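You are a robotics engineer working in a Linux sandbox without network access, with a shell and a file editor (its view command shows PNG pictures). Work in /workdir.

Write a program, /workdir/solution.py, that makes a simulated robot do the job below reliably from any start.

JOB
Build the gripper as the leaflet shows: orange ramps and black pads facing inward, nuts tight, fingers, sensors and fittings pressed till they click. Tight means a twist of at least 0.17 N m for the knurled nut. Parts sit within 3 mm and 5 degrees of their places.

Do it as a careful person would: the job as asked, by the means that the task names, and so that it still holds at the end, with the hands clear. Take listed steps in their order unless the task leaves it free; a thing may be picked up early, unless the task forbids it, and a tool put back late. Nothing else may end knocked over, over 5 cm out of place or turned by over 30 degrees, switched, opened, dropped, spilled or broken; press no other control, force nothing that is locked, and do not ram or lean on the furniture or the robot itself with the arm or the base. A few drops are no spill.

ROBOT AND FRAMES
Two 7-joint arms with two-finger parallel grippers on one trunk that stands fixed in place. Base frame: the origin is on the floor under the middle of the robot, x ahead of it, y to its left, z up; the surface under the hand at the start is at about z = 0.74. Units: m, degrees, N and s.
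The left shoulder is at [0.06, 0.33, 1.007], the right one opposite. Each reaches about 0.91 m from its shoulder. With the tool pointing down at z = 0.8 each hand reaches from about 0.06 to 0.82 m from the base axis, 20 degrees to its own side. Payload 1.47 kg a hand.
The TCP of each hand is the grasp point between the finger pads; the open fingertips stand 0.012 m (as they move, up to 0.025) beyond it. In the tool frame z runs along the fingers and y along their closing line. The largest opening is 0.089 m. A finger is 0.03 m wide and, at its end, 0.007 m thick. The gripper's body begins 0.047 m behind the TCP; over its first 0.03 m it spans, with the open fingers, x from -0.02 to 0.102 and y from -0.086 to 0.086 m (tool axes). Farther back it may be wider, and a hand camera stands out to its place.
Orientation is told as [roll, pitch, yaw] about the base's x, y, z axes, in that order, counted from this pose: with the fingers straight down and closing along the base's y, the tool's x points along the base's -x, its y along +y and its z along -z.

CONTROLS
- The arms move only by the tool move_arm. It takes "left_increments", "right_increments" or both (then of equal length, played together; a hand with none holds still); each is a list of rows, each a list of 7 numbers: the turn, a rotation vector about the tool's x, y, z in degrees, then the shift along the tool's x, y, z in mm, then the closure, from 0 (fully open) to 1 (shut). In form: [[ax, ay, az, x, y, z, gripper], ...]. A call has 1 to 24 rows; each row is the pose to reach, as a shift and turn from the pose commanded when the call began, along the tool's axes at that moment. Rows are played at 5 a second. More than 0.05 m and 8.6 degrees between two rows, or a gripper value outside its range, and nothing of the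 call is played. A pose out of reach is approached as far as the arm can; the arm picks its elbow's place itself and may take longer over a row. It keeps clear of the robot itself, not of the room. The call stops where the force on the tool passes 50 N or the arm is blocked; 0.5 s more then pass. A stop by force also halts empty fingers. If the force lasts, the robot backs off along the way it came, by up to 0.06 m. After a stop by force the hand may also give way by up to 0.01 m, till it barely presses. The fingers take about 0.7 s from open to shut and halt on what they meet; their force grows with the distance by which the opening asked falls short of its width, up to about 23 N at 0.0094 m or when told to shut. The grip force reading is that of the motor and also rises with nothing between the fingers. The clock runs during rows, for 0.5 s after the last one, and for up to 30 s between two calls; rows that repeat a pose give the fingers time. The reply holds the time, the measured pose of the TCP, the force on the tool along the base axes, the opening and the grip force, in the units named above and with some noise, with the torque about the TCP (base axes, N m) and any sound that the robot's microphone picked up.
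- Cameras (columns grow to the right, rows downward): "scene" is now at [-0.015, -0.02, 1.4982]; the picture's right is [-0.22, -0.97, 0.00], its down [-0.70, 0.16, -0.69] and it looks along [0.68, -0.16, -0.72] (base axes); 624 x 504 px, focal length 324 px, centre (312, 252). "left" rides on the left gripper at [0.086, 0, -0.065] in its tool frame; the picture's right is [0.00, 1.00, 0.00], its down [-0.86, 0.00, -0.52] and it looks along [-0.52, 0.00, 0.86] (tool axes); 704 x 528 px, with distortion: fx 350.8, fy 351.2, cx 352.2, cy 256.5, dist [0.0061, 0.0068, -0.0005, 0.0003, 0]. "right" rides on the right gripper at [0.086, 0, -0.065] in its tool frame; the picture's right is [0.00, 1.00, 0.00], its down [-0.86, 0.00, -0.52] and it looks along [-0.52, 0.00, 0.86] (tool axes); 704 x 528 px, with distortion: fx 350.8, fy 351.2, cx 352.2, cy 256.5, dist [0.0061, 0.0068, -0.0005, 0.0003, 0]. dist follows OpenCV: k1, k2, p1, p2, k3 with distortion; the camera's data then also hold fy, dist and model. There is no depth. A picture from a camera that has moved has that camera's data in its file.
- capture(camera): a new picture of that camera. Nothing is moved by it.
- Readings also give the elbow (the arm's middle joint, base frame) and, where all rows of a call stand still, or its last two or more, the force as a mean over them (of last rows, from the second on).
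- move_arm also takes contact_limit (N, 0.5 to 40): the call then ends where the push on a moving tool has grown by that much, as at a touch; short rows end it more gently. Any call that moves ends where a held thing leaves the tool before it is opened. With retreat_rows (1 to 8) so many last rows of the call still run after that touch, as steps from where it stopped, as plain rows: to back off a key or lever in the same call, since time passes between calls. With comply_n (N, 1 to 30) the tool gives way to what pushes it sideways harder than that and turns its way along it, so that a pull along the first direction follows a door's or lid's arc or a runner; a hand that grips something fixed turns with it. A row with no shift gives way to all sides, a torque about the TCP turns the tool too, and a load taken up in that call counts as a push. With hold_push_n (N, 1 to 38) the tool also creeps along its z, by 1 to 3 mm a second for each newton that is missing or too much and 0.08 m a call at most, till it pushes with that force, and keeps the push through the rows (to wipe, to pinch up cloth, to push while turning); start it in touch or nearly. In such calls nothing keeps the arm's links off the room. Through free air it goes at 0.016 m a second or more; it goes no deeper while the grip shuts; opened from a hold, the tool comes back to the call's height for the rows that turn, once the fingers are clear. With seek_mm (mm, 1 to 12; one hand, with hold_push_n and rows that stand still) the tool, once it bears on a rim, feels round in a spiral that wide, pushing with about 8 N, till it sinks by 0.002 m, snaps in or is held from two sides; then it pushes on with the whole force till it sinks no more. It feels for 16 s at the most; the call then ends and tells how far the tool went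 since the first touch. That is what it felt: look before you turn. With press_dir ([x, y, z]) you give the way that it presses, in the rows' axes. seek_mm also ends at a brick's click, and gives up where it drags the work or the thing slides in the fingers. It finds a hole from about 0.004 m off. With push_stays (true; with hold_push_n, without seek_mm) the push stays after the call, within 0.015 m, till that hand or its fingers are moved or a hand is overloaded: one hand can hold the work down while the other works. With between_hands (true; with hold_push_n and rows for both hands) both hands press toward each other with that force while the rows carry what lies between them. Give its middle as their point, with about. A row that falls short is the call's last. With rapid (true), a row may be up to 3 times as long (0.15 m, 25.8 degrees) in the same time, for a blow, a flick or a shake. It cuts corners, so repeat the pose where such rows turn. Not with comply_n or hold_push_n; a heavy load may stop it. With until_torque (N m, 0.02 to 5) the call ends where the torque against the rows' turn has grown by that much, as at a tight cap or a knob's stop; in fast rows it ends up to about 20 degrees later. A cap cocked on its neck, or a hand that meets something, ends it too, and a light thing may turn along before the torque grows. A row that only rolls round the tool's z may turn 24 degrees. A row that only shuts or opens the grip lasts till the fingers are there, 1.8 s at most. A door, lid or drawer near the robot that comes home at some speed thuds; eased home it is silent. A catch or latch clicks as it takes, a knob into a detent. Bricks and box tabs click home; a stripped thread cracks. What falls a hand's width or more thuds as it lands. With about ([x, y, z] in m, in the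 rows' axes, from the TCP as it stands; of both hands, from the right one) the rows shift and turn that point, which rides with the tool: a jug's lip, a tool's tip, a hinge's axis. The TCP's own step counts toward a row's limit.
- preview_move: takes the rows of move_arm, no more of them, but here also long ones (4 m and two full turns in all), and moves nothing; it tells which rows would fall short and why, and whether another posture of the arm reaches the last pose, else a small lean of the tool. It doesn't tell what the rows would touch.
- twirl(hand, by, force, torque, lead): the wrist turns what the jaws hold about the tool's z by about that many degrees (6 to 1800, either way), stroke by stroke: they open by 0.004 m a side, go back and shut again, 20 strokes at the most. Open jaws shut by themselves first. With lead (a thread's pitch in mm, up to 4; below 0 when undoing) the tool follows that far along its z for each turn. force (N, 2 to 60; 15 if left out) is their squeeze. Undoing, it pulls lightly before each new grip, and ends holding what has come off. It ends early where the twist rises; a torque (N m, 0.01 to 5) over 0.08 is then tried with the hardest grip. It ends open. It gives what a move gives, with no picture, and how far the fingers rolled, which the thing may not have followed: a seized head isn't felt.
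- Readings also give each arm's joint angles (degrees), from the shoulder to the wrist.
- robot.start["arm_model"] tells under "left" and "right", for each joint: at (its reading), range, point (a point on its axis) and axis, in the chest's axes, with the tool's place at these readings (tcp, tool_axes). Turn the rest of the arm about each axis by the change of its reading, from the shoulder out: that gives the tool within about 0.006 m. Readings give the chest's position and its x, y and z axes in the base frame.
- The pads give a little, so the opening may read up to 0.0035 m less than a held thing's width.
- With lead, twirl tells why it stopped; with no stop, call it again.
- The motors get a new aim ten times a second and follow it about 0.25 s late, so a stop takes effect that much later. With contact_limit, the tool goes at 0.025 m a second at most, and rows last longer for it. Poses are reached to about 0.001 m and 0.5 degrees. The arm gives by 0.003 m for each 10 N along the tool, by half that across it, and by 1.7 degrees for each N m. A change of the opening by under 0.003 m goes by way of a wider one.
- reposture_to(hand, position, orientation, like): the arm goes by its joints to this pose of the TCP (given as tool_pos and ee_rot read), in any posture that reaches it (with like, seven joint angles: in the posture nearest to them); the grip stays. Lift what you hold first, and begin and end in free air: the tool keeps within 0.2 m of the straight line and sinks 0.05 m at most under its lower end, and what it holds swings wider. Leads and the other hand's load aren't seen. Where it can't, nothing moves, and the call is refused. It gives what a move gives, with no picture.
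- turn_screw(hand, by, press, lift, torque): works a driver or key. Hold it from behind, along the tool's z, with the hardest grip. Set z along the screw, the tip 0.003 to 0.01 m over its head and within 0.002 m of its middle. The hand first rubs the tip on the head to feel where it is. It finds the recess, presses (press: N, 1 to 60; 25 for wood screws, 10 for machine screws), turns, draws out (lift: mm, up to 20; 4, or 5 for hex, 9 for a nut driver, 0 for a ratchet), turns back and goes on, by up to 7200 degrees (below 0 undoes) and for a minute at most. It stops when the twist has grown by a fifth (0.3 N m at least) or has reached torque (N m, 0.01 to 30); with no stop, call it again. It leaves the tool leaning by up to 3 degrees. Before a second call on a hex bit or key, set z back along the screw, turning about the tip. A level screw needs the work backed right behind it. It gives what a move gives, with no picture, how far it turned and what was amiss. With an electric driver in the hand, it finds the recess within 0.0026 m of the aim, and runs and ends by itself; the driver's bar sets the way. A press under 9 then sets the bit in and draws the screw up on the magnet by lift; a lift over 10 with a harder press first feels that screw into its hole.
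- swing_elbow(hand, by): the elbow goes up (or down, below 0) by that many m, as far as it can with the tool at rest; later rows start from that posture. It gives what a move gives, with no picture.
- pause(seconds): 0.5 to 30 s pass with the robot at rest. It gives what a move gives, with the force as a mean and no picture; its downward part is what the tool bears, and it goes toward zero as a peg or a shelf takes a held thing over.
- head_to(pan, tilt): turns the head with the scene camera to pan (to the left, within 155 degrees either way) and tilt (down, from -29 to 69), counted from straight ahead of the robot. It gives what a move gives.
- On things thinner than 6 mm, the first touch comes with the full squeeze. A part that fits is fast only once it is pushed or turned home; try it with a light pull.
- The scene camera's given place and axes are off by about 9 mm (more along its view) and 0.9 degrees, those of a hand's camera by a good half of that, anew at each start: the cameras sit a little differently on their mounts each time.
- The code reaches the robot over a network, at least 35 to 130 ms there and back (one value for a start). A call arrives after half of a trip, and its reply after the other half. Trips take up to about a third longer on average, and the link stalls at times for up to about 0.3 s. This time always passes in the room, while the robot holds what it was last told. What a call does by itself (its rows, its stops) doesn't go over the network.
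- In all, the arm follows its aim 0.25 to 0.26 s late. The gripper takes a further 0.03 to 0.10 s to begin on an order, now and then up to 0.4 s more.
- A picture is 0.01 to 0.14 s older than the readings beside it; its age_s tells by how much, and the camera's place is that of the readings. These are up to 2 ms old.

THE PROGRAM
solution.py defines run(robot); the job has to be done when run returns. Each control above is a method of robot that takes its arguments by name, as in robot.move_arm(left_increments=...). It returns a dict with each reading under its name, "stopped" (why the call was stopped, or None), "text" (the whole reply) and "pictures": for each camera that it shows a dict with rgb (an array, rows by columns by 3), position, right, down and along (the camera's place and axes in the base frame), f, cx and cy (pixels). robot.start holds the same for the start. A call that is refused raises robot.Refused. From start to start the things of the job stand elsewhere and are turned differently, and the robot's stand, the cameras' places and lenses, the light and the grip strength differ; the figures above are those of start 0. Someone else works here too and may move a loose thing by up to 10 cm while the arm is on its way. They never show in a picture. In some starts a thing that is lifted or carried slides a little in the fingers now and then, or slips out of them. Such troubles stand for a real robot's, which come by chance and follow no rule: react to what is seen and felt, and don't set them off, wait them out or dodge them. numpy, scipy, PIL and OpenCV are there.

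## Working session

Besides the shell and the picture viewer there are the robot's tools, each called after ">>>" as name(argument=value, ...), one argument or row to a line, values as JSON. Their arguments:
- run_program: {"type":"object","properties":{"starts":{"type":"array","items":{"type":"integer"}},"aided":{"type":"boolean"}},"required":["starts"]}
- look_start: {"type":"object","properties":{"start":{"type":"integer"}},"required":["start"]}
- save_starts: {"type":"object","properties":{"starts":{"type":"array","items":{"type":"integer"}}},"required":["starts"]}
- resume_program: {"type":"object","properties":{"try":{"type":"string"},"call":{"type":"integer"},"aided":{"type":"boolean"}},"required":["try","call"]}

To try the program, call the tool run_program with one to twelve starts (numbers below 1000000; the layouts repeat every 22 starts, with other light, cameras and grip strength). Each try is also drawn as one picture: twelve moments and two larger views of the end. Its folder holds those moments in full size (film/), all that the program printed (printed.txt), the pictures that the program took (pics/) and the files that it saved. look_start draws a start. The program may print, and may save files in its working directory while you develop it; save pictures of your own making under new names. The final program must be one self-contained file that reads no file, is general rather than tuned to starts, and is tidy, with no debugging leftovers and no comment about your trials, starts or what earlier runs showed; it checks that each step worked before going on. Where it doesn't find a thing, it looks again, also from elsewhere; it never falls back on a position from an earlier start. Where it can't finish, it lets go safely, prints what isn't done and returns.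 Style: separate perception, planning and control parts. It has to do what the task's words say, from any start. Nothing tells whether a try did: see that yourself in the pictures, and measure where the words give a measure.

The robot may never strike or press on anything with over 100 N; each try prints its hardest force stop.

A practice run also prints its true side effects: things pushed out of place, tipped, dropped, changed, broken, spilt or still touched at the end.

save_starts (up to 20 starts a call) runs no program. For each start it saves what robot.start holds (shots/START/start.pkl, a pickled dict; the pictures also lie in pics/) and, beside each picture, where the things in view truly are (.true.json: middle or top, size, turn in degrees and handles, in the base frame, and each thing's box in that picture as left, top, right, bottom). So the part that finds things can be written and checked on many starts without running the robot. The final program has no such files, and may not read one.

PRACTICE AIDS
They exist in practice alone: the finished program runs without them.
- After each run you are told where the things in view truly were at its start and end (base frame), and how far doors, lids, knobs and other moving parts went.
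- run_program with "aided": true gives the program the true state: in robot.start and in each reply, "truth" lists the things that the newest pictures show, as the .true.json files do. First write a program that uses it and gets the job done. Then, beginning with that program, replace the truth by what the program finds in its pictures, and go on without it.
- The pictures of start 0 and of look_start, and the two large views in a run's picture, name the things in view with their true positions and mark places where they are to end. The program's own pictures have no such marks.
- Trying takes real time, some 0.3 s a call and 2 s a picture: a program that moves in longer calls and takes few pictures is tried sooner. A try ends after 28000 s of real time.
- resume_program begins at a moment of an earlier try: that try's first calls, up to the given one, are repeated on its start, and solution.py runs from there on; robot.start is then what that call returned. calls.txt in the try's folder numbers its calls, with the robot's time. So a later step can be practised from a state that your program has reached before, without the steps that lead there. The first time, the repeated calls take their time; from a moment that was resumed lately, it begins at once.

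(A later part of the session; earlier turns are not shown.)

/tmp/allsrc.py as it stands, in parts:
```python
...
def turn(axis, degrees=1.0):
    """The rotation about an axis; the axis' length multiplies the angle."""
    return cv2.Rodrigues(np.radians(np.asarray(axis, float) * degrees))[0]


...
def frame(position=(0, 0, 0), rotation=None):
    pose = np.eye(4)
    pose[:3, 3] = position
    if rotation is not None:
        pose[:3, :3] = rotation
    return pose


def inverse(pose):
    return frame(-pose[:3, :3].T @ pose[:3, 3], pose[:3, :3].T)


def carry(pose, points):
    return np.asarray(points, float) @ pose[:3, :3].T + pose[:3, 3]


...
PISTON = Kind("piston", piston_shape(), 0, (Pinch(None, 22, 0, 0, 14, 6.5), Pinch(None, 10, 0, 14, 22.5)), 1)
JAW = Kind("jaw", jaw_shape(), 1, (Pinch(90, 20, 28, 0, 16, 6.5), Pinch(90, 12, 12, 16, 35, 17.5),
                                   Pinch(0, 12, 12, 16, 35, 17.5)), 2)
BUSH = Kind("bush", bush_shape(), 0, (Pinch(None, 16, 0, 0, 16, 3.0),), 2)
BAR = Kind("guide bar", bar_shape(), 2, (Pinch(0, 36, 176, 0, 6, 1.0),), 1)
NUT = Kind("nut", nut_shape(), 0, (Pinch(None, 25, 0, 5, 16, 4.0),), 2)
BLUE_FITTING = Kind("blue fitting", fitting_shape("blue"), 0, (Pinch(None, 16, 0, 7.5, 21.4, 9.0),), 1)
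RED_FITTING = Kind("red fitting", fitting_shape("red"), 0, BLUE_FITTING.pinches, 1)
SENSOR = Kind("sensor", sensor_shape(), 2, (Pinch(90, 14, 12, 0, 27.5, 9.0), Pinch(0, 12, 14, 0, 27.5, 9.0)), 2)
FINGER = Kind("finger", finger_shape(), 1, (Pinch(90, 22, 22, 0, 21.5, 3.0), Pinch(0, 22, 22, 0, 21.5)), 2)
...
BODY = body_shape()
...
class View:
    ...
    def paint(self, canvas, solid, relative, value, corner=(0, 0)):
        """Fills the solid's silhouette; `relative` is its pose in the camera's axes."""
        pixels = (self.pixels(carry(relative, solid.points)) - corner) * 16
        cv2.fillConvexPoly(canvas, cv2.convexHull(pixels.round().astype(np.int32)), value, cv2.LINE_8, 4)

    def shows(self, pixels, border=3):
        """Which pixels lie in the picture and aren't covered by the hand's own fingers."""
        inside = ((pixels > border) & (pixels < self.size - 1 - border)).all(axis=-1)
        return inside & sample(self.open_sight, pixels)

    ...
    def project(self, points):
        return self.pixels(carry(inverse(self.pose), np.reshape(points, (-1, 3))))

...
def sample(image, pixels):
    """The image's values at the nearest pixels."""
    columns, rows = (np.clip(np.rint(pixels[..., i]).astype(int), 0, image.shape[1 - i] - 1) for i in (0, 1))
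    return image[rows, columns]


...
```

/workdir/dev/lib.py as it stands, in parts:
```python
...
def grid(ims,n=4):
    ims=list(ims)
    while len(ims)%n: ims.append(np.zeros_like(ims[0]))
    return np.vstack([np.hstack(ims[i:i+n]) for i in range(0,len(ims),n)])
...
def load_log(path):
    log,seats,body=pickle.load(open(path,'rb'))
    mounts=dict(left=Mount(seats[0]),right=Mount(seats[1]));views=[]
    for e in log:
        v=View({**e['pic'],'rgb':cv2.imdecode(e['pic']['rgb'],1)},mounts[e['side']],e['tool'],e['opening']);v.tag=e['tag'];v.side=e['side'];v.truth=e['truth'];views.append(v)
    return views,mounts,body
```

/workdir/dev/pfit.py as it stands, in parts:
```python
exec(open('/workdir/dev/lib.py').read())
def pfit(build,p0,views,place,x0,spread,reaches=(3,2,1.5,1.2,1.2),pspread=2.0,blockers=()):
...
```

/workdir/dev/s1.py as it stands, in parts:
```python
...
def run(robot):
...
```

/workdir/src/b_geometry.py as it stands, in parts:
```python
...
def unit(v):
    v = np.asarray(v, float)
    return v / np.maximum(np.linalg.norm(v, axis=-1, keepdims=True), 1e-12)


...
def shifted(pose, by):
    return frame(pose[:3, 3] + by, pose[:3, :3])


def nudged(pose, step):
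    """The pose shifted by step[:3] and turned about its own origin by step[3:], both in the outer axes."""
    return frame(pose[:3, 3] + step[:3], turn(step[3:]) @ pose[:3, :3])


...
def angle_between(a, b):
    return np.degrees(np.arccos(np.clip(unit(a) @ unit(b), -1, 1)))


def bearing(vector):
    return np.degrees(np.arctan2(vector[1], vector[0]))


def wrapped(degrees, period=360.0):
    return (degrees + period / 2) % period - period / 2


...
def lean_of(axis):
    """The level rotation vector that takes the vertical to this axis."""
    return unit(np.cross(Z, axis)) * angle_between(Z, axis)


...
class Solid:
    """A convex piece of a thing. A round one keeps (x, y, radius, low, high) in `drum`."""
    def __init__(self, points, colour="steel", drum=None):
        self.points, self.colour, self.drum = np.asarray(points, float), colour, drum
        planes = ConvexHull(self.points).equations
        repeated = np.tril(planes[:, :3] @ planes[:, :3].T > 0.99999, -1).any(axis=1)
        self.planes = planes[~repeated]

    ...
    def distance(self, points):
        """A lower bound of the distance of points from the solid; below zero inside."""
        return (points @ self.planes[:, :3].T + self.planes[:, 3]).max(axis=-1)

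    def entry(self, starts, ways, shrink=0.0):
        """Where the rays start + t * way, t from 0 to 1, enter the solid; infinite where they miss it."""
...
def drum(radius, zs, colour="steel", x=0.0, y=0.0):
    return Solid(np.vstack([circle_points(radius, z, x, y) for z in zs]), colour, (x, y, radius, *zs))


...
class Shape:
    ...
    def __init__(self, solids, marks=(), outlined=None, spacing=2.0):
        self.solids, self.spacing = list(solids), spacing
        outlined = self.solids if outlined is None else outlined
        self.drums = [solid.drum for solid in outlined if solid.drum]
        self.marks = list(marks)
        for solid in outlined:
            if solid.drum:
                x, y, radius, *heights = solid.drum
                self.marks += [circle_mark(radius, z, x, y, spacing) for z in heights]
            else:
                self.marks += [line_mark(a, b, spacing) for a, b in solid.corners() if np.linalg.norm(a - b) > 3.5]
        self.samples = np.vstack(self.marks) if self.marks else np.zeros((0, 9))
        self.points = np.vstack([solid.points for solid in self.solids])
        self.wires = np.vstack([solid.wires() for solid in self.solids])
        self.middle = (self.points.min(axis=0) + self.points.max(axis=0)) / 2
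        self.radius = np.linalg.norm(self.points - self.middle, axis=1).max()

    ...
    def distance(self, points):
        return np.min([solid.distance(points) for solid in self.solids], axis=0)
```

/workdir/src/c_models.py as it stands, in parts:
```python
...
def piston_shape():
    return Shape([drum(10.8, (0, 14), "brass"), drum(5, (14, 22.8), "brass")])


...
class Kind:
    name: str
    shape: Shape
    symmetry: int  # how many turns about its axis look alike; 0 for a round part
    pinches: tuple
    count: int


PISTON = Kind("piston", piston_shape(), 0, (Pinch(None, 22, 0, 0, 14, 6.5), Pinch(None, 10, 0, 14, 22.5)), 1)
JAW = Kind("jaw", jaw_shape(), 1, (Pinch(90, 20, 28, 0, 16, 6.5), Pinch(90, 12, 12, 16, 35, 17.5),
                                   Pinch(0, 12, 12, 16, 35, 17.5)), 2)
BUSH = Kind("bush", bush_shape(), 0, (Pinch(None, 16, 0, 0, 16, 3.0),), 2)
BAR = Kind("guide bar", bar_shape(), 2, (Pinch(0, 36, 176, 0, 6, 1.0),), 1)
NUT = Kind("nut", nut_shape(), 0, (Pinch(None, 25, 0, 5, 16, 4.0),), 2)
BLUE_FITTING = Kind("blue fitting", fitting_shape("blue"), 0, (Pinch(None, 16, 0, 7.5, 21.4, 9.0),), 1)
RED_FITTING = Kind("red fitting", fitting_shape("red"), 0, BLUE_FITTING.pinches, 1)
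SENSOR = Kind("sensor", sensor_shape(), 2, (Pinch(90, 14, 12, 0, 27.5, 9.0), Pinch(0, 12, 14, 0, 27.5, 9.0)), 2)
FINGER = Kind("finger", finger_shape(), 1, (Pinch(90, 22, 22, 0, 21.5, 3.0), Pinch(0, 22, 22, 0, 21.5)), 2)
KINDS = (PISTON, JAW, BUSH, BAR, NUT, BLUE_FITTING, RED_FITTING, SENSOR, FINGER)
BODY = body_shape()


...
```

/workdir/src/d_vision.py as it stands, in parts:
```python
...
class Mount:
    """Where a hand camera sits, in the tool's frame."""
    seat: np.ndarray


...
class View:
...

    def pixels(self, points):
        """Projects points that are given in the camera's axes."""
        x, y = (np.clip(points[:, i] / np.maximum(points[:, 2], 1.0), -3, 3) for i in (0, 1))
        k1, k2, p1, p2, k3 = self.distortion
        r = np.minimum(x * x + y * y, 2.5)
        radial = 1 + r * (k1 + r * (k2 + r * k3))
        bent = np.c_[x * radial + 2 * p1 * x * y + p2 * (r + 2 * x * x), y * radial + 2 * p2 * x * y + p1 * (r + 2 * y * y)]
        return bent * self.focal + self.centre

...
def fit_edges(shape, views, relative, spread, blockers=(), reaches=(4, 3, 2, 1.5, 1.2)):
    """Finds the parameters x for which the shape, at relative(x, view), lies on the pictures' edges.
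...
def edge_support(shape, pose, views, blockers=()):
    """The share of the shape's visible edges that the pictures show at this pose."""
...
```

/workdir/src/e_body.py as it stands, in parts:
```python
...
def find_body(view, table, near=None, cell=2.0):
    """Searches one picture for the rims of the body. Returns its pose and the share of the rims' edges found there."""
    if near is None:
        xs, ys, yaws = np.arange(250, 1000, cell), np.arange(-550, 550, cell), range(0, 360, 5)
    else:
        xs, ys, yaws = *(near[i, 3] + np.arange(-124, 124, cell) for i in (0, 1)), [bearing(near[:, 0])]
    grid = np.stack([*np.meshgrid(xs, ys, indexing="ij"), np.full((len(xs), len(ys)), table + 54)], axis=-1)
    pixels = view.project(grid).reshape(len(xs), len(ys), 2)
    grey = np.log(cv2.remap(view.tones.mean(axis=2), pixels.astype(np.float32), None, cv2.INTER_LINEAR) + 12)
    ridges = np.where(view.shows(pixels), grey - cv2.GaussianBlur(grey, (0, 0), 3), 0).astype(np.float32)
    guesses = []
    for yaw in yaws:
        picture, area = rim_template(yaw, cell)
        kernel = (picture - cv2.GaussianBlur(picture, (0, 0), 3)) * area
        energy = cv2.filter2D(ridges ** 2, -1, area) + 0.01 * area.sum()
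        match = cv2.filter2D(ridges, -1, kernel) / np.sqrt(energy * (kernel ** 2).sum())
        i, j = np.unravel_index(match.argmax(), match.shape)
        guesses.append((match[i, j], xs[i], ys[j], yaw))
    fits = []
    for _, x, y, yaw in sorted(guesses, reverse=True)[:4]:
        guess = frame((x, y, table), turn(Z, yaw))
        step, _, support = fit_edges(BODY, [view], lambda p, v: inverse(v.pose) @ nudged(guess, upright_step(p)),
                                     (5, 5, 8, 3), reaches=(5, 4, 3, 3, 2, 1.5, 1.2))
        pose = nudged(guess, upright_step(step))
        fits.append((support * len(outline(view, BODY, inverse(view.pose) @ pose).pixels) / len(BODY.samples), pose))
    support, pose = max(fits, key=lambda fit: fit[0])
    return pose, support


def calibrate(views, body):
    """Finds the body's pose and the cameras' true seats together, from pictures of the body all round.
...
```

```bash
cd /workdir; python - <<'E'
s=open('src/e_body.py').read()
s=s.replace('''    for _, x, y, yaw in sorted(guesses, reverse=True)[:4]:
        guess = frame((x, y, table), turn(Z, yaw))
''','''    for (_, x, y, yaw), flip in itertools.product(sorted(guesses, reverse=True)[:3], (0, 180) if near is None else (0,)):
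        guess = frame((x, y, table), turn(Z, yaw + flip))
''')
open('src/e_body.py','w').write(s)
E
cat >> dev/lib.py <<'E'
NAMES={'brass piston':PISTON,'guide bar':BAR,'sliding jaw':JAW,'spacer bush':BUSH,'gripper finger':FINGER,'knurled nut':NUT,'jaw sensor':SENSOR,'blue air fitting':BLUE_FITTING,'red air fitting':RED_FITTING}
def true_parts(views):
    th={}
    for v in views:
        for t in v.truth or []:
            if t['name'] in NAMES:
                c=np.array(t['centre'])*1000
                if not any(n==t['name'] and np.linalg.norm(c-np.array(k))<5 for n,k in th): th[(t['name'],tuple(c))]=t
    out=[]
    for (n,c),t in th.items():
        k=NAMES[n];yaw=t['yaw']+(180 if k in(JAW,FINGER) else 90)
        R=turn(Z,yaw);out.append((k,frame(np.array(c)-R@k.shape.middle,R),t['tilt']))
        if k is not BAR: out[-1][1][2,3]=740
    return out
def dataset(path):
    views,mounts,body=load_log(path)
    B,ok=calibrate(views,find_body(views[0],740)[0]);return views,B
E
cat > /tmp/t.py <<'E'
exec(open('/workdir/dev/lib.py').read())
from collections import defaultdict
S=defaultdict(list)
for f in sorted(glob.glob('runs/012_*/log.pkl')):
    views,B=dataset(f);parts=[p for p in true_parts(views) if p[2]==0]
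    tabs=[]
    for v in views[1:]:
        lab=np.zeros(v.rgb.shape[:2],'u1');items=[(sol,P,k.name) for k,P,_ in parts for sol in k.shape.solids]+[(sol,B,'body') for sol in BODY.solids]
        items=[i for i in items if carry(inverse(v.pose)@i[1],i[0].points)[:,2].min()>30]
        items.sort(key=lambda i:-np.linalg.norm(carry(i[1],i[0].points.mean(0))-v.eye))
        g=np.stack(np.meshgrid(np.arange(-200,170,3.),np.arange(-300,240,3.),[0.]),-1).reshape(-1,3);g=g[(g[:,0]>-110)|(abs(g[:,1])>130)]
        for n,(sol,P,name) in enumerate(items): v.paint(lab,sol,inverse(v.pose)@P,n+1)
        L=np.log(v.tones+6);px=v.project(carry(B,g));px=px[v.shows(px)&(carry(inverse(v.pose)@B,g)[:,2]>30)];px=px[sample(cv2.dilate(lab,np.ones((5,5))),px)==0]
        t=sample(L,px);med=np.median(t,0);ch=np.median(t-t[:,1:2],0);tabs.append(np.r_[np.exp(med[1]),ch[0],ch[2]])
        F=np.stack([L[...,0]-L[...,1]-ch[0],L[...,2]-L[...,1]-ch[2],L.max(2)-med[1]],-1)
        S['table'].append(sample(F,px)[::10])
        for n,(sol,P,name) in enumerate(items):
            m=(cv2.erode((lab==n+1).astype('u1'),np.ones((3,3)))>0)&v.open_sight
            key=sol.colour if sol.colour!='steel' or name=='body' else name
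            if name=='body': key='body '+key
            S[key].append(F[m][::3 if m.sum()<2000 else 30])
    tabs=np.array(tabs);print(f[9:17],B[:3,3],tabs[:8].mean(0),tabs[:8].std(0),tabs[8:].mean(0),tabs[8:].std(0))
S={k:np.vstack(v) for k,v in S.items()};pickle.dump(S,open('dev/colours.pkl','wb'))
ims=[]
for k,v in S.items():
    print(k,len(v),*[np.percentile(v[:,i],[3,25,50,75,97]) for i in range(3)])
    h=np.histogram2d(v[:,1],v[:,0],bins=120,range=[(-2,2),(-2,2)])[0];h2=np.histogram2d(v[:,2],v[:,0],bins=120,range=[(-2,2),(-2,2)])[0]
    im=np.vstack([h[::-1],h2[::-1]]);im=cv2.resize((255*np.log1p(im)/np.log1p(im.max())).astype('u1'),None,fx=1.6,fy=1.6);im[96]=im[288]=im[:,96]=70;im[:,0]=255;cv2.putText(im,k,(3,14),0,.5,255);ims.append(im)
cv2.imwrite('v/a.png',grid(ims,8))
E
python /tmp/t.py
```

```text
start110 [630.01 -89.95 740.  ] [121.64  -0.1   -0.14] [8.47 0.   0.  ] [104.92  -0.1   -0.15] [9.05 0.   0.  ]
start111 [679.96   9.75 739.61] [130.48  -0.11  -0.17] [7.93 0.   0.  ] [138.38  -0.08  -0.18] [9.2 0.  0. ]
start112 [629.88 -90.25 739.89] [114.35  -0.15  -0.09] [3.7 0.  0. ] [118.05  -0.12  -0.14] [7.51 0.   0.  ]
start113 [629.95   9.73 740.04] [133.23  -0.09  -0.15] [4.23 0.   0.  ] [131.86  -0.1   -0.13] [7.62 0.   0.  ]
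start123 [629.94 -40.25 739.73] [121.94   0.02  -0.2 ] [6.99 0.   0.  ] [116.76  -0.1   -0.14] [9.35 0.   0.  ]
start124 [679.95  10.12 740.2 ] [119.25  -0.16  -0.14] [8.19 0.   0.  ] [116.77  -0.13  -0.16] [6.38 0.   0.  ]
start126 [629.93 -90.21 739.9 ] [121.11  -0.11  -0.13] [9.06 0.   0.  ] [111.78  -0.14  -0.14] [6.12 0.   0.  ]
start127 [679.97  10.02 740.49] [141.64  -0.13  -0.16] [3.78 0.   0.  ] [121.82  -0.12  -0.17] [8.23 0.   0.  ]
start130 [630.02   9.82 739.74] [116.99  -0.12  -0.14] [6.04 0.   0.  ] [102.16  -0.12  -0.14] [7.48 0.   0.  ]
start131 [630.02 -40.2  739.71] [118.11  -0.1   -0.17] [4.36 0.   0.  ] [116.9   -0.14  -0.18] [8.13 0.   0.  ]
table 146769 [-0.01 -0.    0.    0.    0.02] [-0.01 -0.   -0.    0.01  0.02] [-0.48 -0.09  0.    0.07  0.19]
white 110300 [0.06 0.11 0.13 0.15 0.16] [-0.01  0.01  0.03  0.05  0.07] [-0.91 -0.41 -0.14  0.1   0.45]
blue fitting 1044 [-0.04 -0.02 -0.01  0.    0.02] [-0.06 -0.04 -0.03 -0.01  0.06] [-1.19 -0.88 -0.73 -0.59 -0.38]
blue 34921 [-0.53 -0.38 -0.36 -0.3   0.01] [0.12 0.55 0.62 0.64 0.73] [-1.03 -0.47 -0.12  0.17  0.67]
black 20481 [0.03 0.1  0.13 0.15 0.18] [-0.04  0.03  0.06  0.07  0.12] [-2.03 -1.75 -1.55 -0.94  0.45]
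green 46204 [-0.76 -0.64 -0.56 -0.42 -0.16] [-0.51 -0.44 -0.39 -0.31 -0.13] [-1.24 -0.82 -0.63 -0.37 -0.03]
yellow 42490 [0.16 0.3  0.34 0.36 0.52] [-1.62 -1.16 -0.98 -0.78 -0.36] [-0.96 -0.45 -0.04  0.28  0.48]
orange 7357 [0.   0.36 0.61 0.7  0.77] [-0.67 -0.5  -0.33 -0.15  0.01] [-1.31 -0.5  -0.03  0.18  0.37]
jaw 88435 [-0.03  0.01  0.1   0.14  0.17] [-0.02  0.01  0.05  0.08  0.11] [-0.94 -0.57 -0.4  -0.21  0.49]
red fitting 675 [-0.01  0.01  0.02  0.05  0.14] [-0.07 -0.05 -0.04 -0.03 -0.  ] [-1.08 -0.78 -0.68 -0.57 -0.36]
red 17870 [0.48 0.84 1.03 1.17 1.57] [-0.11 -0.06 -0.03 -0.    0.07] [-0.93 -0.47 -0.22  0.08  0.3 ]
nut 53589 [-0.01  0.09  0.13  0.14  0.16] [0.01 0.06 0.08 0.1  0.14] [-0.75 -0.31 -0.04  0.15  0.81]
brass 28490 [0.12 0.24 0.34 0.4  0.45] [-1.39 -1.08 -0.96 -0.76 -0.23] [-0.99 -0.61 -0.36 -0.1   0.65]
body steel 291609 [0.05 0.13 0.14 0.15 0.17] [0.03 0.08 0.1  0.11 0.14] [-1.96 -1.12 -0.58 -0.11  0.6 ]
body black 113765 [0.03 0.12 0.13 0.14 0.16] [0.02 0.08 0.11 0.12 0.14] [-1.71 -1.17 -0.94 -0.7  -0.21]
```

View /workdir/v/a.png

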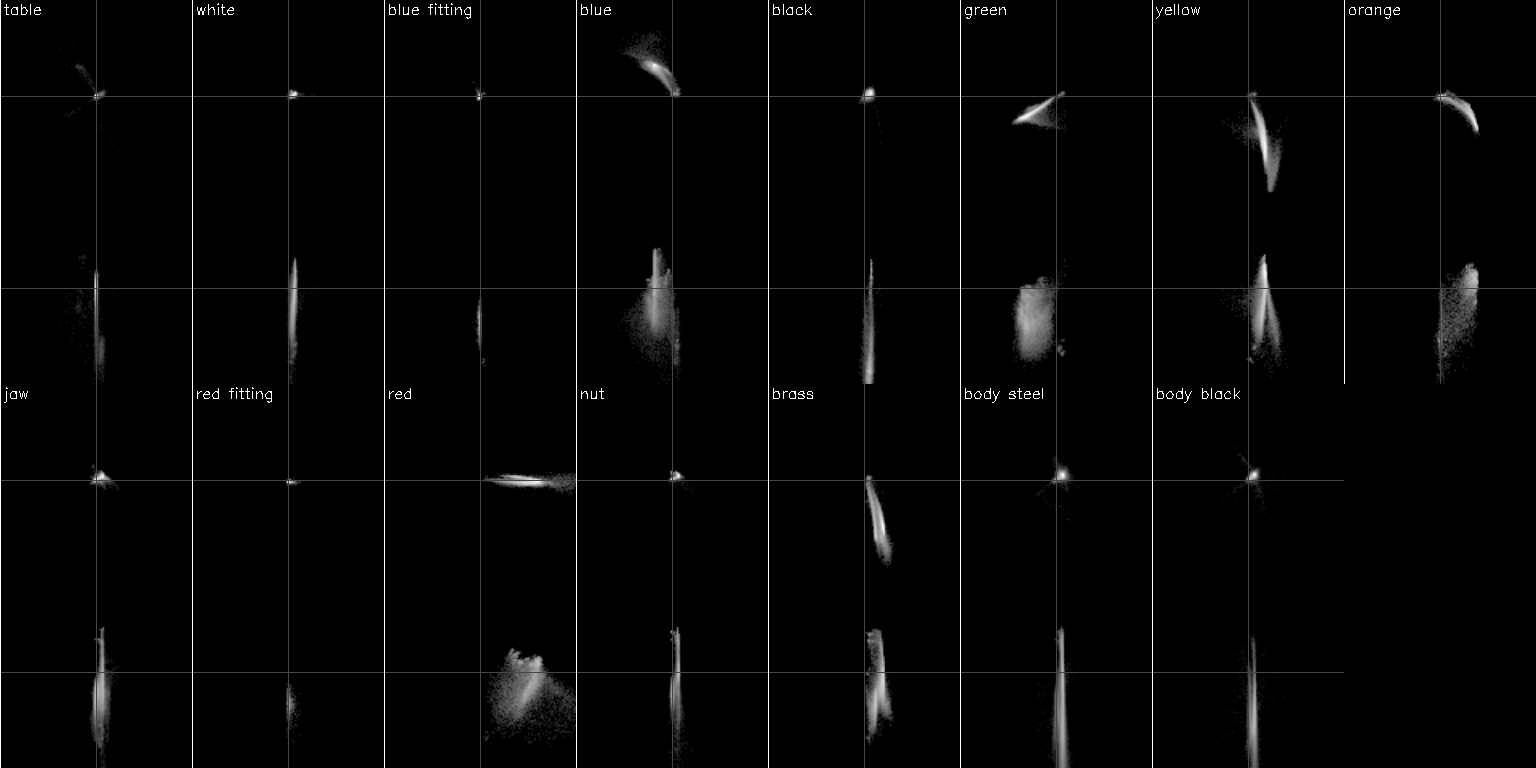

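```bash
cd /workdir; python - <<'E'
s=open('src/c_models.py').read()
s=s.replace('''    pinches: tuple
    count: int
''','''    pinches: tuple
    count: int

    @functools.cached_property
    def rests(self):
        """The poses in which it can rest on a table, with its middle over the origin; upright comes first."""
        faces = Solid(self.shape.points).planes
        downs = {0: (-Z, X, Z), 1: (-Z, X, -X, Y, -Y, Z), 2: (-Z, X, Y, Z)}[self.symmetry]
        rests = []
        for down in downs:
            room = -(faces[:, :3] @ self.shape.mass_centre + faces[:, 3]) / np.maximum(faces[:, :3] @ down, 1e-6)
            normal = faces[room.argmin(), :3] if self.symmetry or down[2] else unit(faces[room.argmin(), :3] * (1, 0, 1))
            rotation = turn(lean_of(-normal), -1) if normal[2] < 0.99 else turn(X, 180)
            middle, low = rotation @ self.shape.middle, (self.shape.points @ rotation[2]).min()
            rests.append(frame((-middle[0], -middle[1], -low), rotation))
        return rests
''')
s=s.replace("drum(10.8, (0, 14)","drum(11, (0, 14)")
open('src/c_models.py','w').write(s)
s=open('src/b_geometry.py').read()
s=s.replace('''        planes = ConvexHull(self.points).equations
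''','''        hull = ConvexHull(self.points)
        planes, self.volume = hull.equations, hull.volume
''')
s=s.replace('''        self.radius = np''','''        self.mass_centre = np.average([solid.points.mean(axis=0) for solid in self.solids], 0, [solid.volume for solid in self.solids])
        self.radius = np''')
open('src/b_geometry.py','w').write(s)
E
cat > src/f_parts.py <<'E'


# ======================================================================================================================
# Perception: the loose parts
# ======================================================================================================================

UNKNOWN, TABLE, GREY, DARK, RED, ORANGE, YELLOW, GREEN, BLUE = range(9)
HUES = {RED: (-18, 30), ORANGE: (-48, -18), YELLOW: (-105, -48), GREEN: (-180, -105), BLUE: (90, 165)}
NEUTRAL_TINT = np.array([0.13, 0.08])

# How well each pixel label speaks for a surface of a model. Steel flanks mirror the table.
REWARDS = {colour: np.array([0] + [rewards.get(label, -0.8) for label in range(1, 9)], np.float32) for colour, rewards in {
    "steel": {GREY: 1, TABLE: -0.35, DARK: -0.3}, "white": {GREY: 1, DARK: -0.5}, "black": {DARK: 2, GREY: -0.2},
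    "red": {RED: 1, ORANGE: 0.5, DARK: 0}, "orange": {ORANGE: 3, RED: 2, YELLOW: 0.5, GREY: -0.2, TABLE: -0.5},
    "yellow": {YELLOW: 1, DARK: 0}, "brass": {YELLOW: 1, DARK: 0, GREY: 0}, "green": {GREEN: 1, YELLOW: 0, DARK: 0},
    "blue": {BLUE: 1, DARK: 0}}.items()}
MAIN_LABEL = {PISTON: YELLOW, BUSH: YELLOW, JAW: GREY, NUT: GREY, FINGER: GREY, BAR: BLUE, BLUE_FITTING: BLUE,
              RED_FITTING: RED, SENSOR: GREEN}


@dataclass(eq=False)
class Part:
    kind: Kind
    pose: np.ndarray

    @property
    def middle(self):
        return carry(self.pose, self.kind.shape.middle)

    @property
    def thing(self):
        return self.kind.shape, self.pose


def table_grid(body, cell):
    """Points of the table top round the body, in rows of equal x."""
    xs, ys = body[0, 3] + np.arange(-330, 330, cell), body[1, 3] + np.arange(-460, 460, cell)
    return np.stack([*np.meshgrid(xs, ys, indexing="ij"), np.full((len(xs), len(ys)), body[2, 3])], axis=-1)


def log_colours(tones):
    """The tint (red and blue against green) and the brightness, both as logarithms."""
    logs = np.log(tones + 6)
    return logs[..., [0, 2]] - logs[..., 1:2], logs.max(axis=-1)


def table_colour(views, body):
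    """The commonest tint of the table round the body in one camera's pictures, and its brightness."""
    points = table_grid(body, 6.0).reshape(-1, 3)
    points = points[(np.abs(points - body[:3, 3]) < (190, 250, 1)).all(axis=1)]
    tints, brightness = log_colours(np.vstack([sample(view.tones, view.project(points[view.sees(points)])) for view in views]))
    tint = np.median(tints, axis=0)
    for width in (0.1, 0.05, 0.03):
        alike = np.linalg.norm(tints - tint, axis=1) < width
        tint = np.median(tints[alike], axis=0)
    return tint, np.median(brightness[alike])


def label_pixels(view):
    tint, brightness = log_colours(view.tones)
    tint, brightness = tint - view.mount.table_tint, brightness - view.mount.table_brightness
    strength, hue = np.linalg.norm(tint, axis=-1), np.degrees(np.arctan2(tint[..., 1], tint[..., 0]))
    labels = np.where(tint @ NEUTRAL_TINT > 0.4 * NEUTRAL_TINT @ NEUTRAL_TINT, GREY, TABLE).astype(np.uint8)
    labels[brightness < np.where(labels == GREY, -1.15, -1.3)] = DARK
    for label, (low, high) in HUES.items():
        labels[(hue >= low) & (hue < high) & (strength > (0.3 if label in (RED, ORANGE) else 0.22))] = label
    labels[~view.open_sight] = UNKNOWN
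    return labels


class Evidence:
    """The labelled pixels of some pictures, less those that known things explain."""

    def __init__(self, views, known=()):
        self.labels, self.known = {view: label_pixels(view) for view in views}, []
        for thing in known:
            self.explain(*thing)

    def explain(self, shape, pose):
        self.known.append((shape, pose))
        for view, labels in self.labels.items():
            relative = inverse(view.pose) @ pose
            for colour in {solid.colour for solid in shape.solids}:
                area = np.zeros_like(labels)
                for solid in shape.solids:
                    if solid.colour == colour and carry(relative, solid.points)[:, 2].min() > 5:
                        view.paint(area, solid, relative, 1)
                expected = REWARDS[colour] > 0
                expected[[TABLE, GREY, DARK]] = True
                labels[(area > 0) & expected[labels]] = UNKNOWN
                expected[TABLE] = False
                labels[(cv2.dilate(area, np.ones((5, 5), np.uint8)) > 0) & expected[labels]] = UNKNOWN

    def votes(self, points):
        """For each point, how many pictures show each label there."""
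        flat = points.reshape(-1, 3)
        counts = np.zeros((len(flat), 9), np.float32)
        for view, labels in self.labels.items():
            seen = np.flatnonzero(view.sees(flat))
            counts[seen, sample(labels, view.project(flat[seen]))] += 1
        return counts.reshape(*points.shape[:-1], 9)

    def best_views(self, point, count=7):
        shown = [view for view, labels in self.labels.items()
                 if view.sees(point[None])[0] and sample(labels, view.project(point))[0] != UNKNOWN]
        return sorted(shown, key=lambda view: np.linalg.norm(view.eye - point))[:count]

    def match(self, kind, pose, views, shifts=np.zeros((1, 3))):
        """For each shift of the part: its silhouettes' reward in mm², and how well they fit (1 at best)."""
        reward, spill, area = np.zeros((3, len(shifts)))
        middle = carry(pose, kind.shape.middle)
        for view in views:
            relative = inverse(view.pose) @ pose
            local = carry(relative, kind.shape.points)
            if local[:, 2].min() < 20:
                continue
            pixels, scale = view.pixels(local), carry(relative, kind.shape.middle)[2] / view.focal[0]
            corner, rim = np.floor(pixels.min(axis=0)).astype(int) - 12, 2 * int(min(3 / scale, 8) + 1.5) + 1
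            canvas = np.zeros(np.ceil(pixels.max(axis=0) - corner + 12).astype(int)[::-1], np.uint8)
            solids = sorted(kind.shape.solids, key=lambda solid: solid.order(inverse(relative)[:3, 3], kind.shape))
            for number, solid in enumerate(solids):
                view.paint(canvas, solid, relative, 2 + number, corner)
            inner, outer = (cv2.dilate(canvas, np.ones((size, size), np.uint8)) > 0 for size in (3, rim))
            canvas[outer & ~inner] = 1
            stride = 1 + int(np.sqrt(canvas.size / 2500))
            rows, columns = np.nonzero(canvas[::stride, ::stride])
            pieces, moves = canvas[rows * stride, columns * stride], view.project(middle + shifts) - view.project(middle)
            spots = np.c_[columns, rows] * stride + corner + moves[:, None]
            labels = sample(self.labels[view], spots) * ((spots >= 0) & (spots < view.size)).all(axis=-1)
            rewards = np.array([np.zeros(9), np.zeros(9)] + [REWARDS[solid.colour] for solid in solids])
            weight = (scale * stride) ** 2
            reward += weight * rewards[pieces, labels].sum(axis=1)
            spill += weight * ((labels == MAIN_LABEL[kind]) & (pieces == 1)).sum(axis=1)
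            area += weight * ((labels != UNKNOWN) & (pieces > 1)).sum(axis=1)
        return reward - 0.5 * spill, (reward - 1.5 * spill) / np.maximum(area, 100)


def refined(kind, pose, views, blockers=(), loose=False):
    """The pose fitted to the pictures' edges: along the table, or, if loose, in all six ways."""
    middle = carry(pose, kind.shape.middle)
    about, rest = frame(middle), frame(-middle) @ pose
    spread = (4, 4, 4, 8, 8, 8) if loose else (3, 3, 0.01, 0.01, 0.01, 10)
    step = fit_edges(kind.shape, views, lambda x, view: inverse(view.pose) @ nudged(about, x) @ rest, spread, blockers)[0]
    return nudged(about, step) @ rest


def guesses(kind, spot, upright):
    """Rough poses of a part whose middle is over a spot of the table."""
    if kind is BAR:
        lying = [frame(lift * Z, turn(Y, tilt)) @ kind.rests[0] for lift, tilt in ((0, 0), (7, 0), (14, 0), (9, 30), (9, -30))]
        return [frame(spot, turn(Z, yaw)) @ rest for rest in lying for yaw in range(0, 180, 4)] if upright else []
    rests = kind.rests[:1] if upright else kind.rests[1:]
    return [frame(spot, turn(Z, yaw)) @ rest for rest in rests
            for yaw in (range(0, 360, 15) if abs(rest[2, 2]) < 0.9 else range(0, 360 // kind.symmetry, 15) if kind.symmetry else (0,))]


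def identify(evidence, spot, kinds, leeway=8.0):
    """The part that best explains the pictures near a spot of the table, with how well it does. None if none does."""
    views = evidence.best_views(spot + 8 * Z)
    steps = np.linspace(-leeway, leeway, 9)
    shifts = np.array([(x, y, 0) for x in steps for y in steps])
    found = []
    for upright in (True, False):
        for kind in kinds if views else ():
            ranked = []
            for pose in guesses(kind, spot, upright):
                rewards = evidence.match(kind, pose, views[:4], shifts)[0]
                ranked.append((rewards.max(), shifted(pose, shifts[rewards.argmax()])))
            for reward, pose in sorted(ranked, key=lambda entry: -entry[0])[:3]:
                if reward > 0:
                    for _ in range(3 if kind is BAR else 1):
                        pose = refined(kind, pose, views, evidence.known, loose=kind is BAR)
                    found.append((likeness(evidence, kind, pose, views) - (0 if upright else 0.08), Part(kind, pose)))
        if found and max(score for score, _ in found) > SURE:
            break
    return max(found, key=lambda entry: entry[0], default=(0.0, None))


def likeness(evidence, kind, pose, views):
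    """How well the pictures show this part, by colours and edges; about 1 at best."""
    return (min(evidence.match(kind, pose, views)[1][0], 1.0) + edge_support(kind.shape, pose, views, evidence.known)) / 2


SURE, LIKELY = 0.7, 0.5


def colour_spots(evidence, grid, cell):
    """Places on the table where most pictures agree on a part's colour, with the kinds that may stand there."""
    spots = []
    for height in (4, 9, 17):
        votes = evidence.votes(grid + height * Z)
        seen = votes[..., 1:].sum(axis=-1)
        for label in set(MAIN_LABEL.values()):
            share = 0.55 if label == GREY else 0.7
            agreed = (votes[..., label] >= 2) & (votes[..., label] > share * seen)
            count, regions, stats, centres = cv2.connectedComponentsWithStats(agreed.astype(np.uint8))
            for area, (column, row) in zip(stats[1:, cv2.CC_STAT_AREA] * cell ** 2, centres[1:]):
                spot = grid[0, 0] + cell * np.array([row, column, 0])
                kinds = [kind for kind in KINDS if MAIN_LABEL[kind] == label and
                         (2500 < area < 9000 if kind is BAR else 50 < area < 2500)]
                if kinds:
                    spots.append((area, spot, kinds))
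    distinct = []
    for _, spot, kinds in sorted(spots, key=lambda entry: -entry[0]):
        if not any(np.linalg.norm(spot - other) < 9 and kinds == same for other, same in distinct):
            distinct.append((spot, kinds))
    return distinct


def find_parts(evidence, grid, cell):
    """All loose parts that the pictures show on this piece of the table, with how well they show them."""
    found = []
    for least in (SURE, LIKELY):
        for spot, kinds in colour_spots(evidence, grid, cell):
            if all(part.kind.shape.distance(carry(inverse(part.pose), spot + 8 * Z)) > 1 for _, part in found):
                score, part = identify(evidence, spot, kinds)
                if score > least:
                    found.append((score, part))
                    evidence.explain(*part.thing)
    return found
E
python - <<'E'
s=open('/workdir/src/d_vision.py').read()
s=s.replace('''    """Where a hand camera sits, in the tool's frame."""
    seat: np.ndarray
''','''    """Where a hand camera sits, in the tool's frame, and how it sees the table's colour."""
    seat: np.ndarray
    table_tint: np.ndarray = None
    table_brightness: float = 0.0
''')
s=s.replace('''    def pixels(self''','''    def sees(self, points):
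        local = carry(inverse(self.pose), points)
        return (local[:, 2] > 20) & self.shows(self.pixels(local))

    def pixels(self''')
open('/workdir/src/d_vision.py','w').write(s)
s=open('/workdir/src/f_parts.py').read()
s=s.replace("sorted(kind.shape.solids, key=lambda solid: solid.order(inverse(relative)[:3, 3], kind.shape))","kind.shape.far_to_near(inverse(relative)[:3, 3])")
open('/workdir/src/f_parts.py','w').write(s)
s=open('/workdir/src/b_geometry.py').read()
s+='''
    def far_to_near(self, eye):
        """The solids in the order for painting: each one sits on a face of the solid that it touches."""
        order = [self.solids[0]]
        for solid in self.solids[1:]:
            centre = solid.points.mean(axis=0)
            host = min(order, key=lambda other: other.distance(centre))
            face = host.planes[(host.planes @ np.r_[centre, 1]).argmax()]
            order.insert(len(order) if face @ np.r_[eye, 1] > 0 else 0, solid)
        return order
'''
open('/workdir/src/b_geometry.py','w').write(s)
E
cat > dev/det.py <<'E'
import time
exec(open('/workdir/dev/lib.py').read())
for f in sys.argv[1:]:
    views,B=dataset(f);T=true_parts(views);t=time.time()
    for m in {v.mount for v in views}: m.table_tint,m.table_brightness=table_colour([v for v in views if v.mount is m],B)
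    ev=Evidence(views,[(BODY,B)]);found=find_parts(ev,table_grid(B,2.5),2.5)
    out=[];used=set()
    for k,P,tilt in T:
        c=[(np.linalg.norm(p.middle-carry(P,k.shape.middle)),i) for i,(s,p) in enumerate(found) if p.kind is k]
        if not c or min(c)[0]>10: out.append(f'MISS {k.name}');continue
        d,i=min(c);used.add(i);s,p=found[i];dy=wrapped(bearing(p.pose[:,1])-bearing(P[:,1]),360/k.symmetry) if k.symmetry else 0
        tl=angle_between(p.pose[:3,2],Z)
        out.append(f"{k.name[:3]} {s:.2f}"+(f" !d{d:.1f} y{dy:.0f} t{tl:.0f}/{tilt}" if d>1.3 or abs(dy)>2 or abs(tl-tilt)>1.5 else ''))
    print(f[9:17],f'{time.time()-t:.0f}s',', '.join(out),'| extra',[(p.kind.name,round(s,2),(p.middle-B[:3,3]).round().tolist()) for i,(s,p) in enumerate(found) if i not in used])
E
python dev/det.py runs/012_start11*/log.pkl & python dev/det.py runs/012_start1[23]*/log.pkl; wait
```

```text
start110 156s pis 0.81, gui 0.91, jaw 0.65, bus 0.95, jaw 0.68, fin 0.78, nut 0.87, sen 0.81 !d0.4 y-1 t0/4, blu 0.82, fin 0.82, nut 0.76, sen 0.90, red 0.89, bus 0.95 | extra []
start111 112s pis 0.79, gui 0.93, jaw 0.60, bus 0.93, jaw 0.73, bus 0.94, MISS finger, nut 0.73, sen 0.83 !d1.4 y2 t0/0, blu 0.75, fin 0.81, nut 0.64, sen 0.76 !d0.7 y-2 t0/0, red 0.85 | extra []
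start112 90s pis 0.82, gui 0.93, jaw 0.78, bus 0.96, MISS jaw, bus 0.95, fin 0.85, nut 0.79, sen 0.88, blu 0.85, fin 0.85, nut 0.75, sen 0.87, red 0.88 | extra []
start113 159s pis 0.80, gui 0.89, jaw 0.65, bus 0.98, jaw 0.80, bus 0.95, fin 0.87, nut 0.81, sen 0.86, blu 0.82, fin 0.85, nut 0.80, sen 0.93, red 0.87 | extra [('piston', np.float64(0.5), [-78.0, -375.0, 11.0])]
Still running in the background as job /tmp/bash_jobs.1000/c06bfd990f23 (pid 2392).
```

```bash
kill -- -$(cat /tmp/bash_jobs.1000/c06bfd990f23/pid); cat /tmp/bash_jobs.1000/c06bfd990f23/stdout | tail -n +5 | cut -c1-400; cd /workdir; cat > /tmp/t.py <<'E'
import time,cProfile,pstats
exec(open('/workdir/dev/lib.py').read())
views,B=dataset('runs/012_start111/log.pkl')
for m in {v.mount for v in views}: m.table_tint,m.table_brightness=table_colour([v for v in views if v.mount is m],B)
t=time.time();ev=Evidence(views,[(BODY,B)]);print(time.time()-t);g=table_grid(B,2.5)
t=time.time();sp=colour_spots(ev,g,2.5);print(len(sp),time.time()-t)
pal=np.array([(0,0,0),(120,170,120),(220,220,220),(70,70,70),(0,0,255),(0,140,255),(0,255,255),(0,130,0),(255,80,0)],'u1')
im=cv2.resize(pal[ev.votes(g+9*Z)[...,1:].argmax(-1)+1],None,fx=2,fy=2,interpolation=0)
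for s,k in sp: cv2.circle(im,tuple(int(x) for x in ((s-g[0,0])[1::-1]/2.5*2)),8,(255,0,255),1)
cv2.imwrite('v/a.png',np.hstack([im[::-1,::-1],pal[ev.labels[views[2]]][::-1,::-1]]))
s,k=[x for x in sp if NUT in x[1]][0]
cProfile.run('identify(ev,s,k)','/tmp/prof');pstats.Stats('/tmp/prof').sort_stats('tottime').print_stats(8)
E
python /tmp/t.py | cut -c1-150
```

```text
0.422670841217041
41 0.39100074768066406
Tue Dec 22 18:39:52 2026    /tmp/prof

         545022 function calls in 1.608 seconds

   Ordered by: internal time
   List reduced from 178 to 8 due to restriction <8>

   ncalls  tottime  percall  cumtime  percall filename:lineno(function)
      330    0.402    0.001    1.255    0.004 /tmp/allsrc.py:770(match)
    13866    0.379    0.000    0.379    0.000 {method 'reduce' of 'numpy.ufunc' objects}
     5755    0.123    0.000    0.272    0.000 /tmp/allsrc.py:454(pixels)
      871    0.074    0.000    0.158    0.000 /tmp/allsrc.py:477(sample)
      576    0.032    0.000    0.032    0.000 {remap}
    17265    0.031    0.000    0.073    0.000 /tmp/allsrc.py:456(<genexpr>)
```

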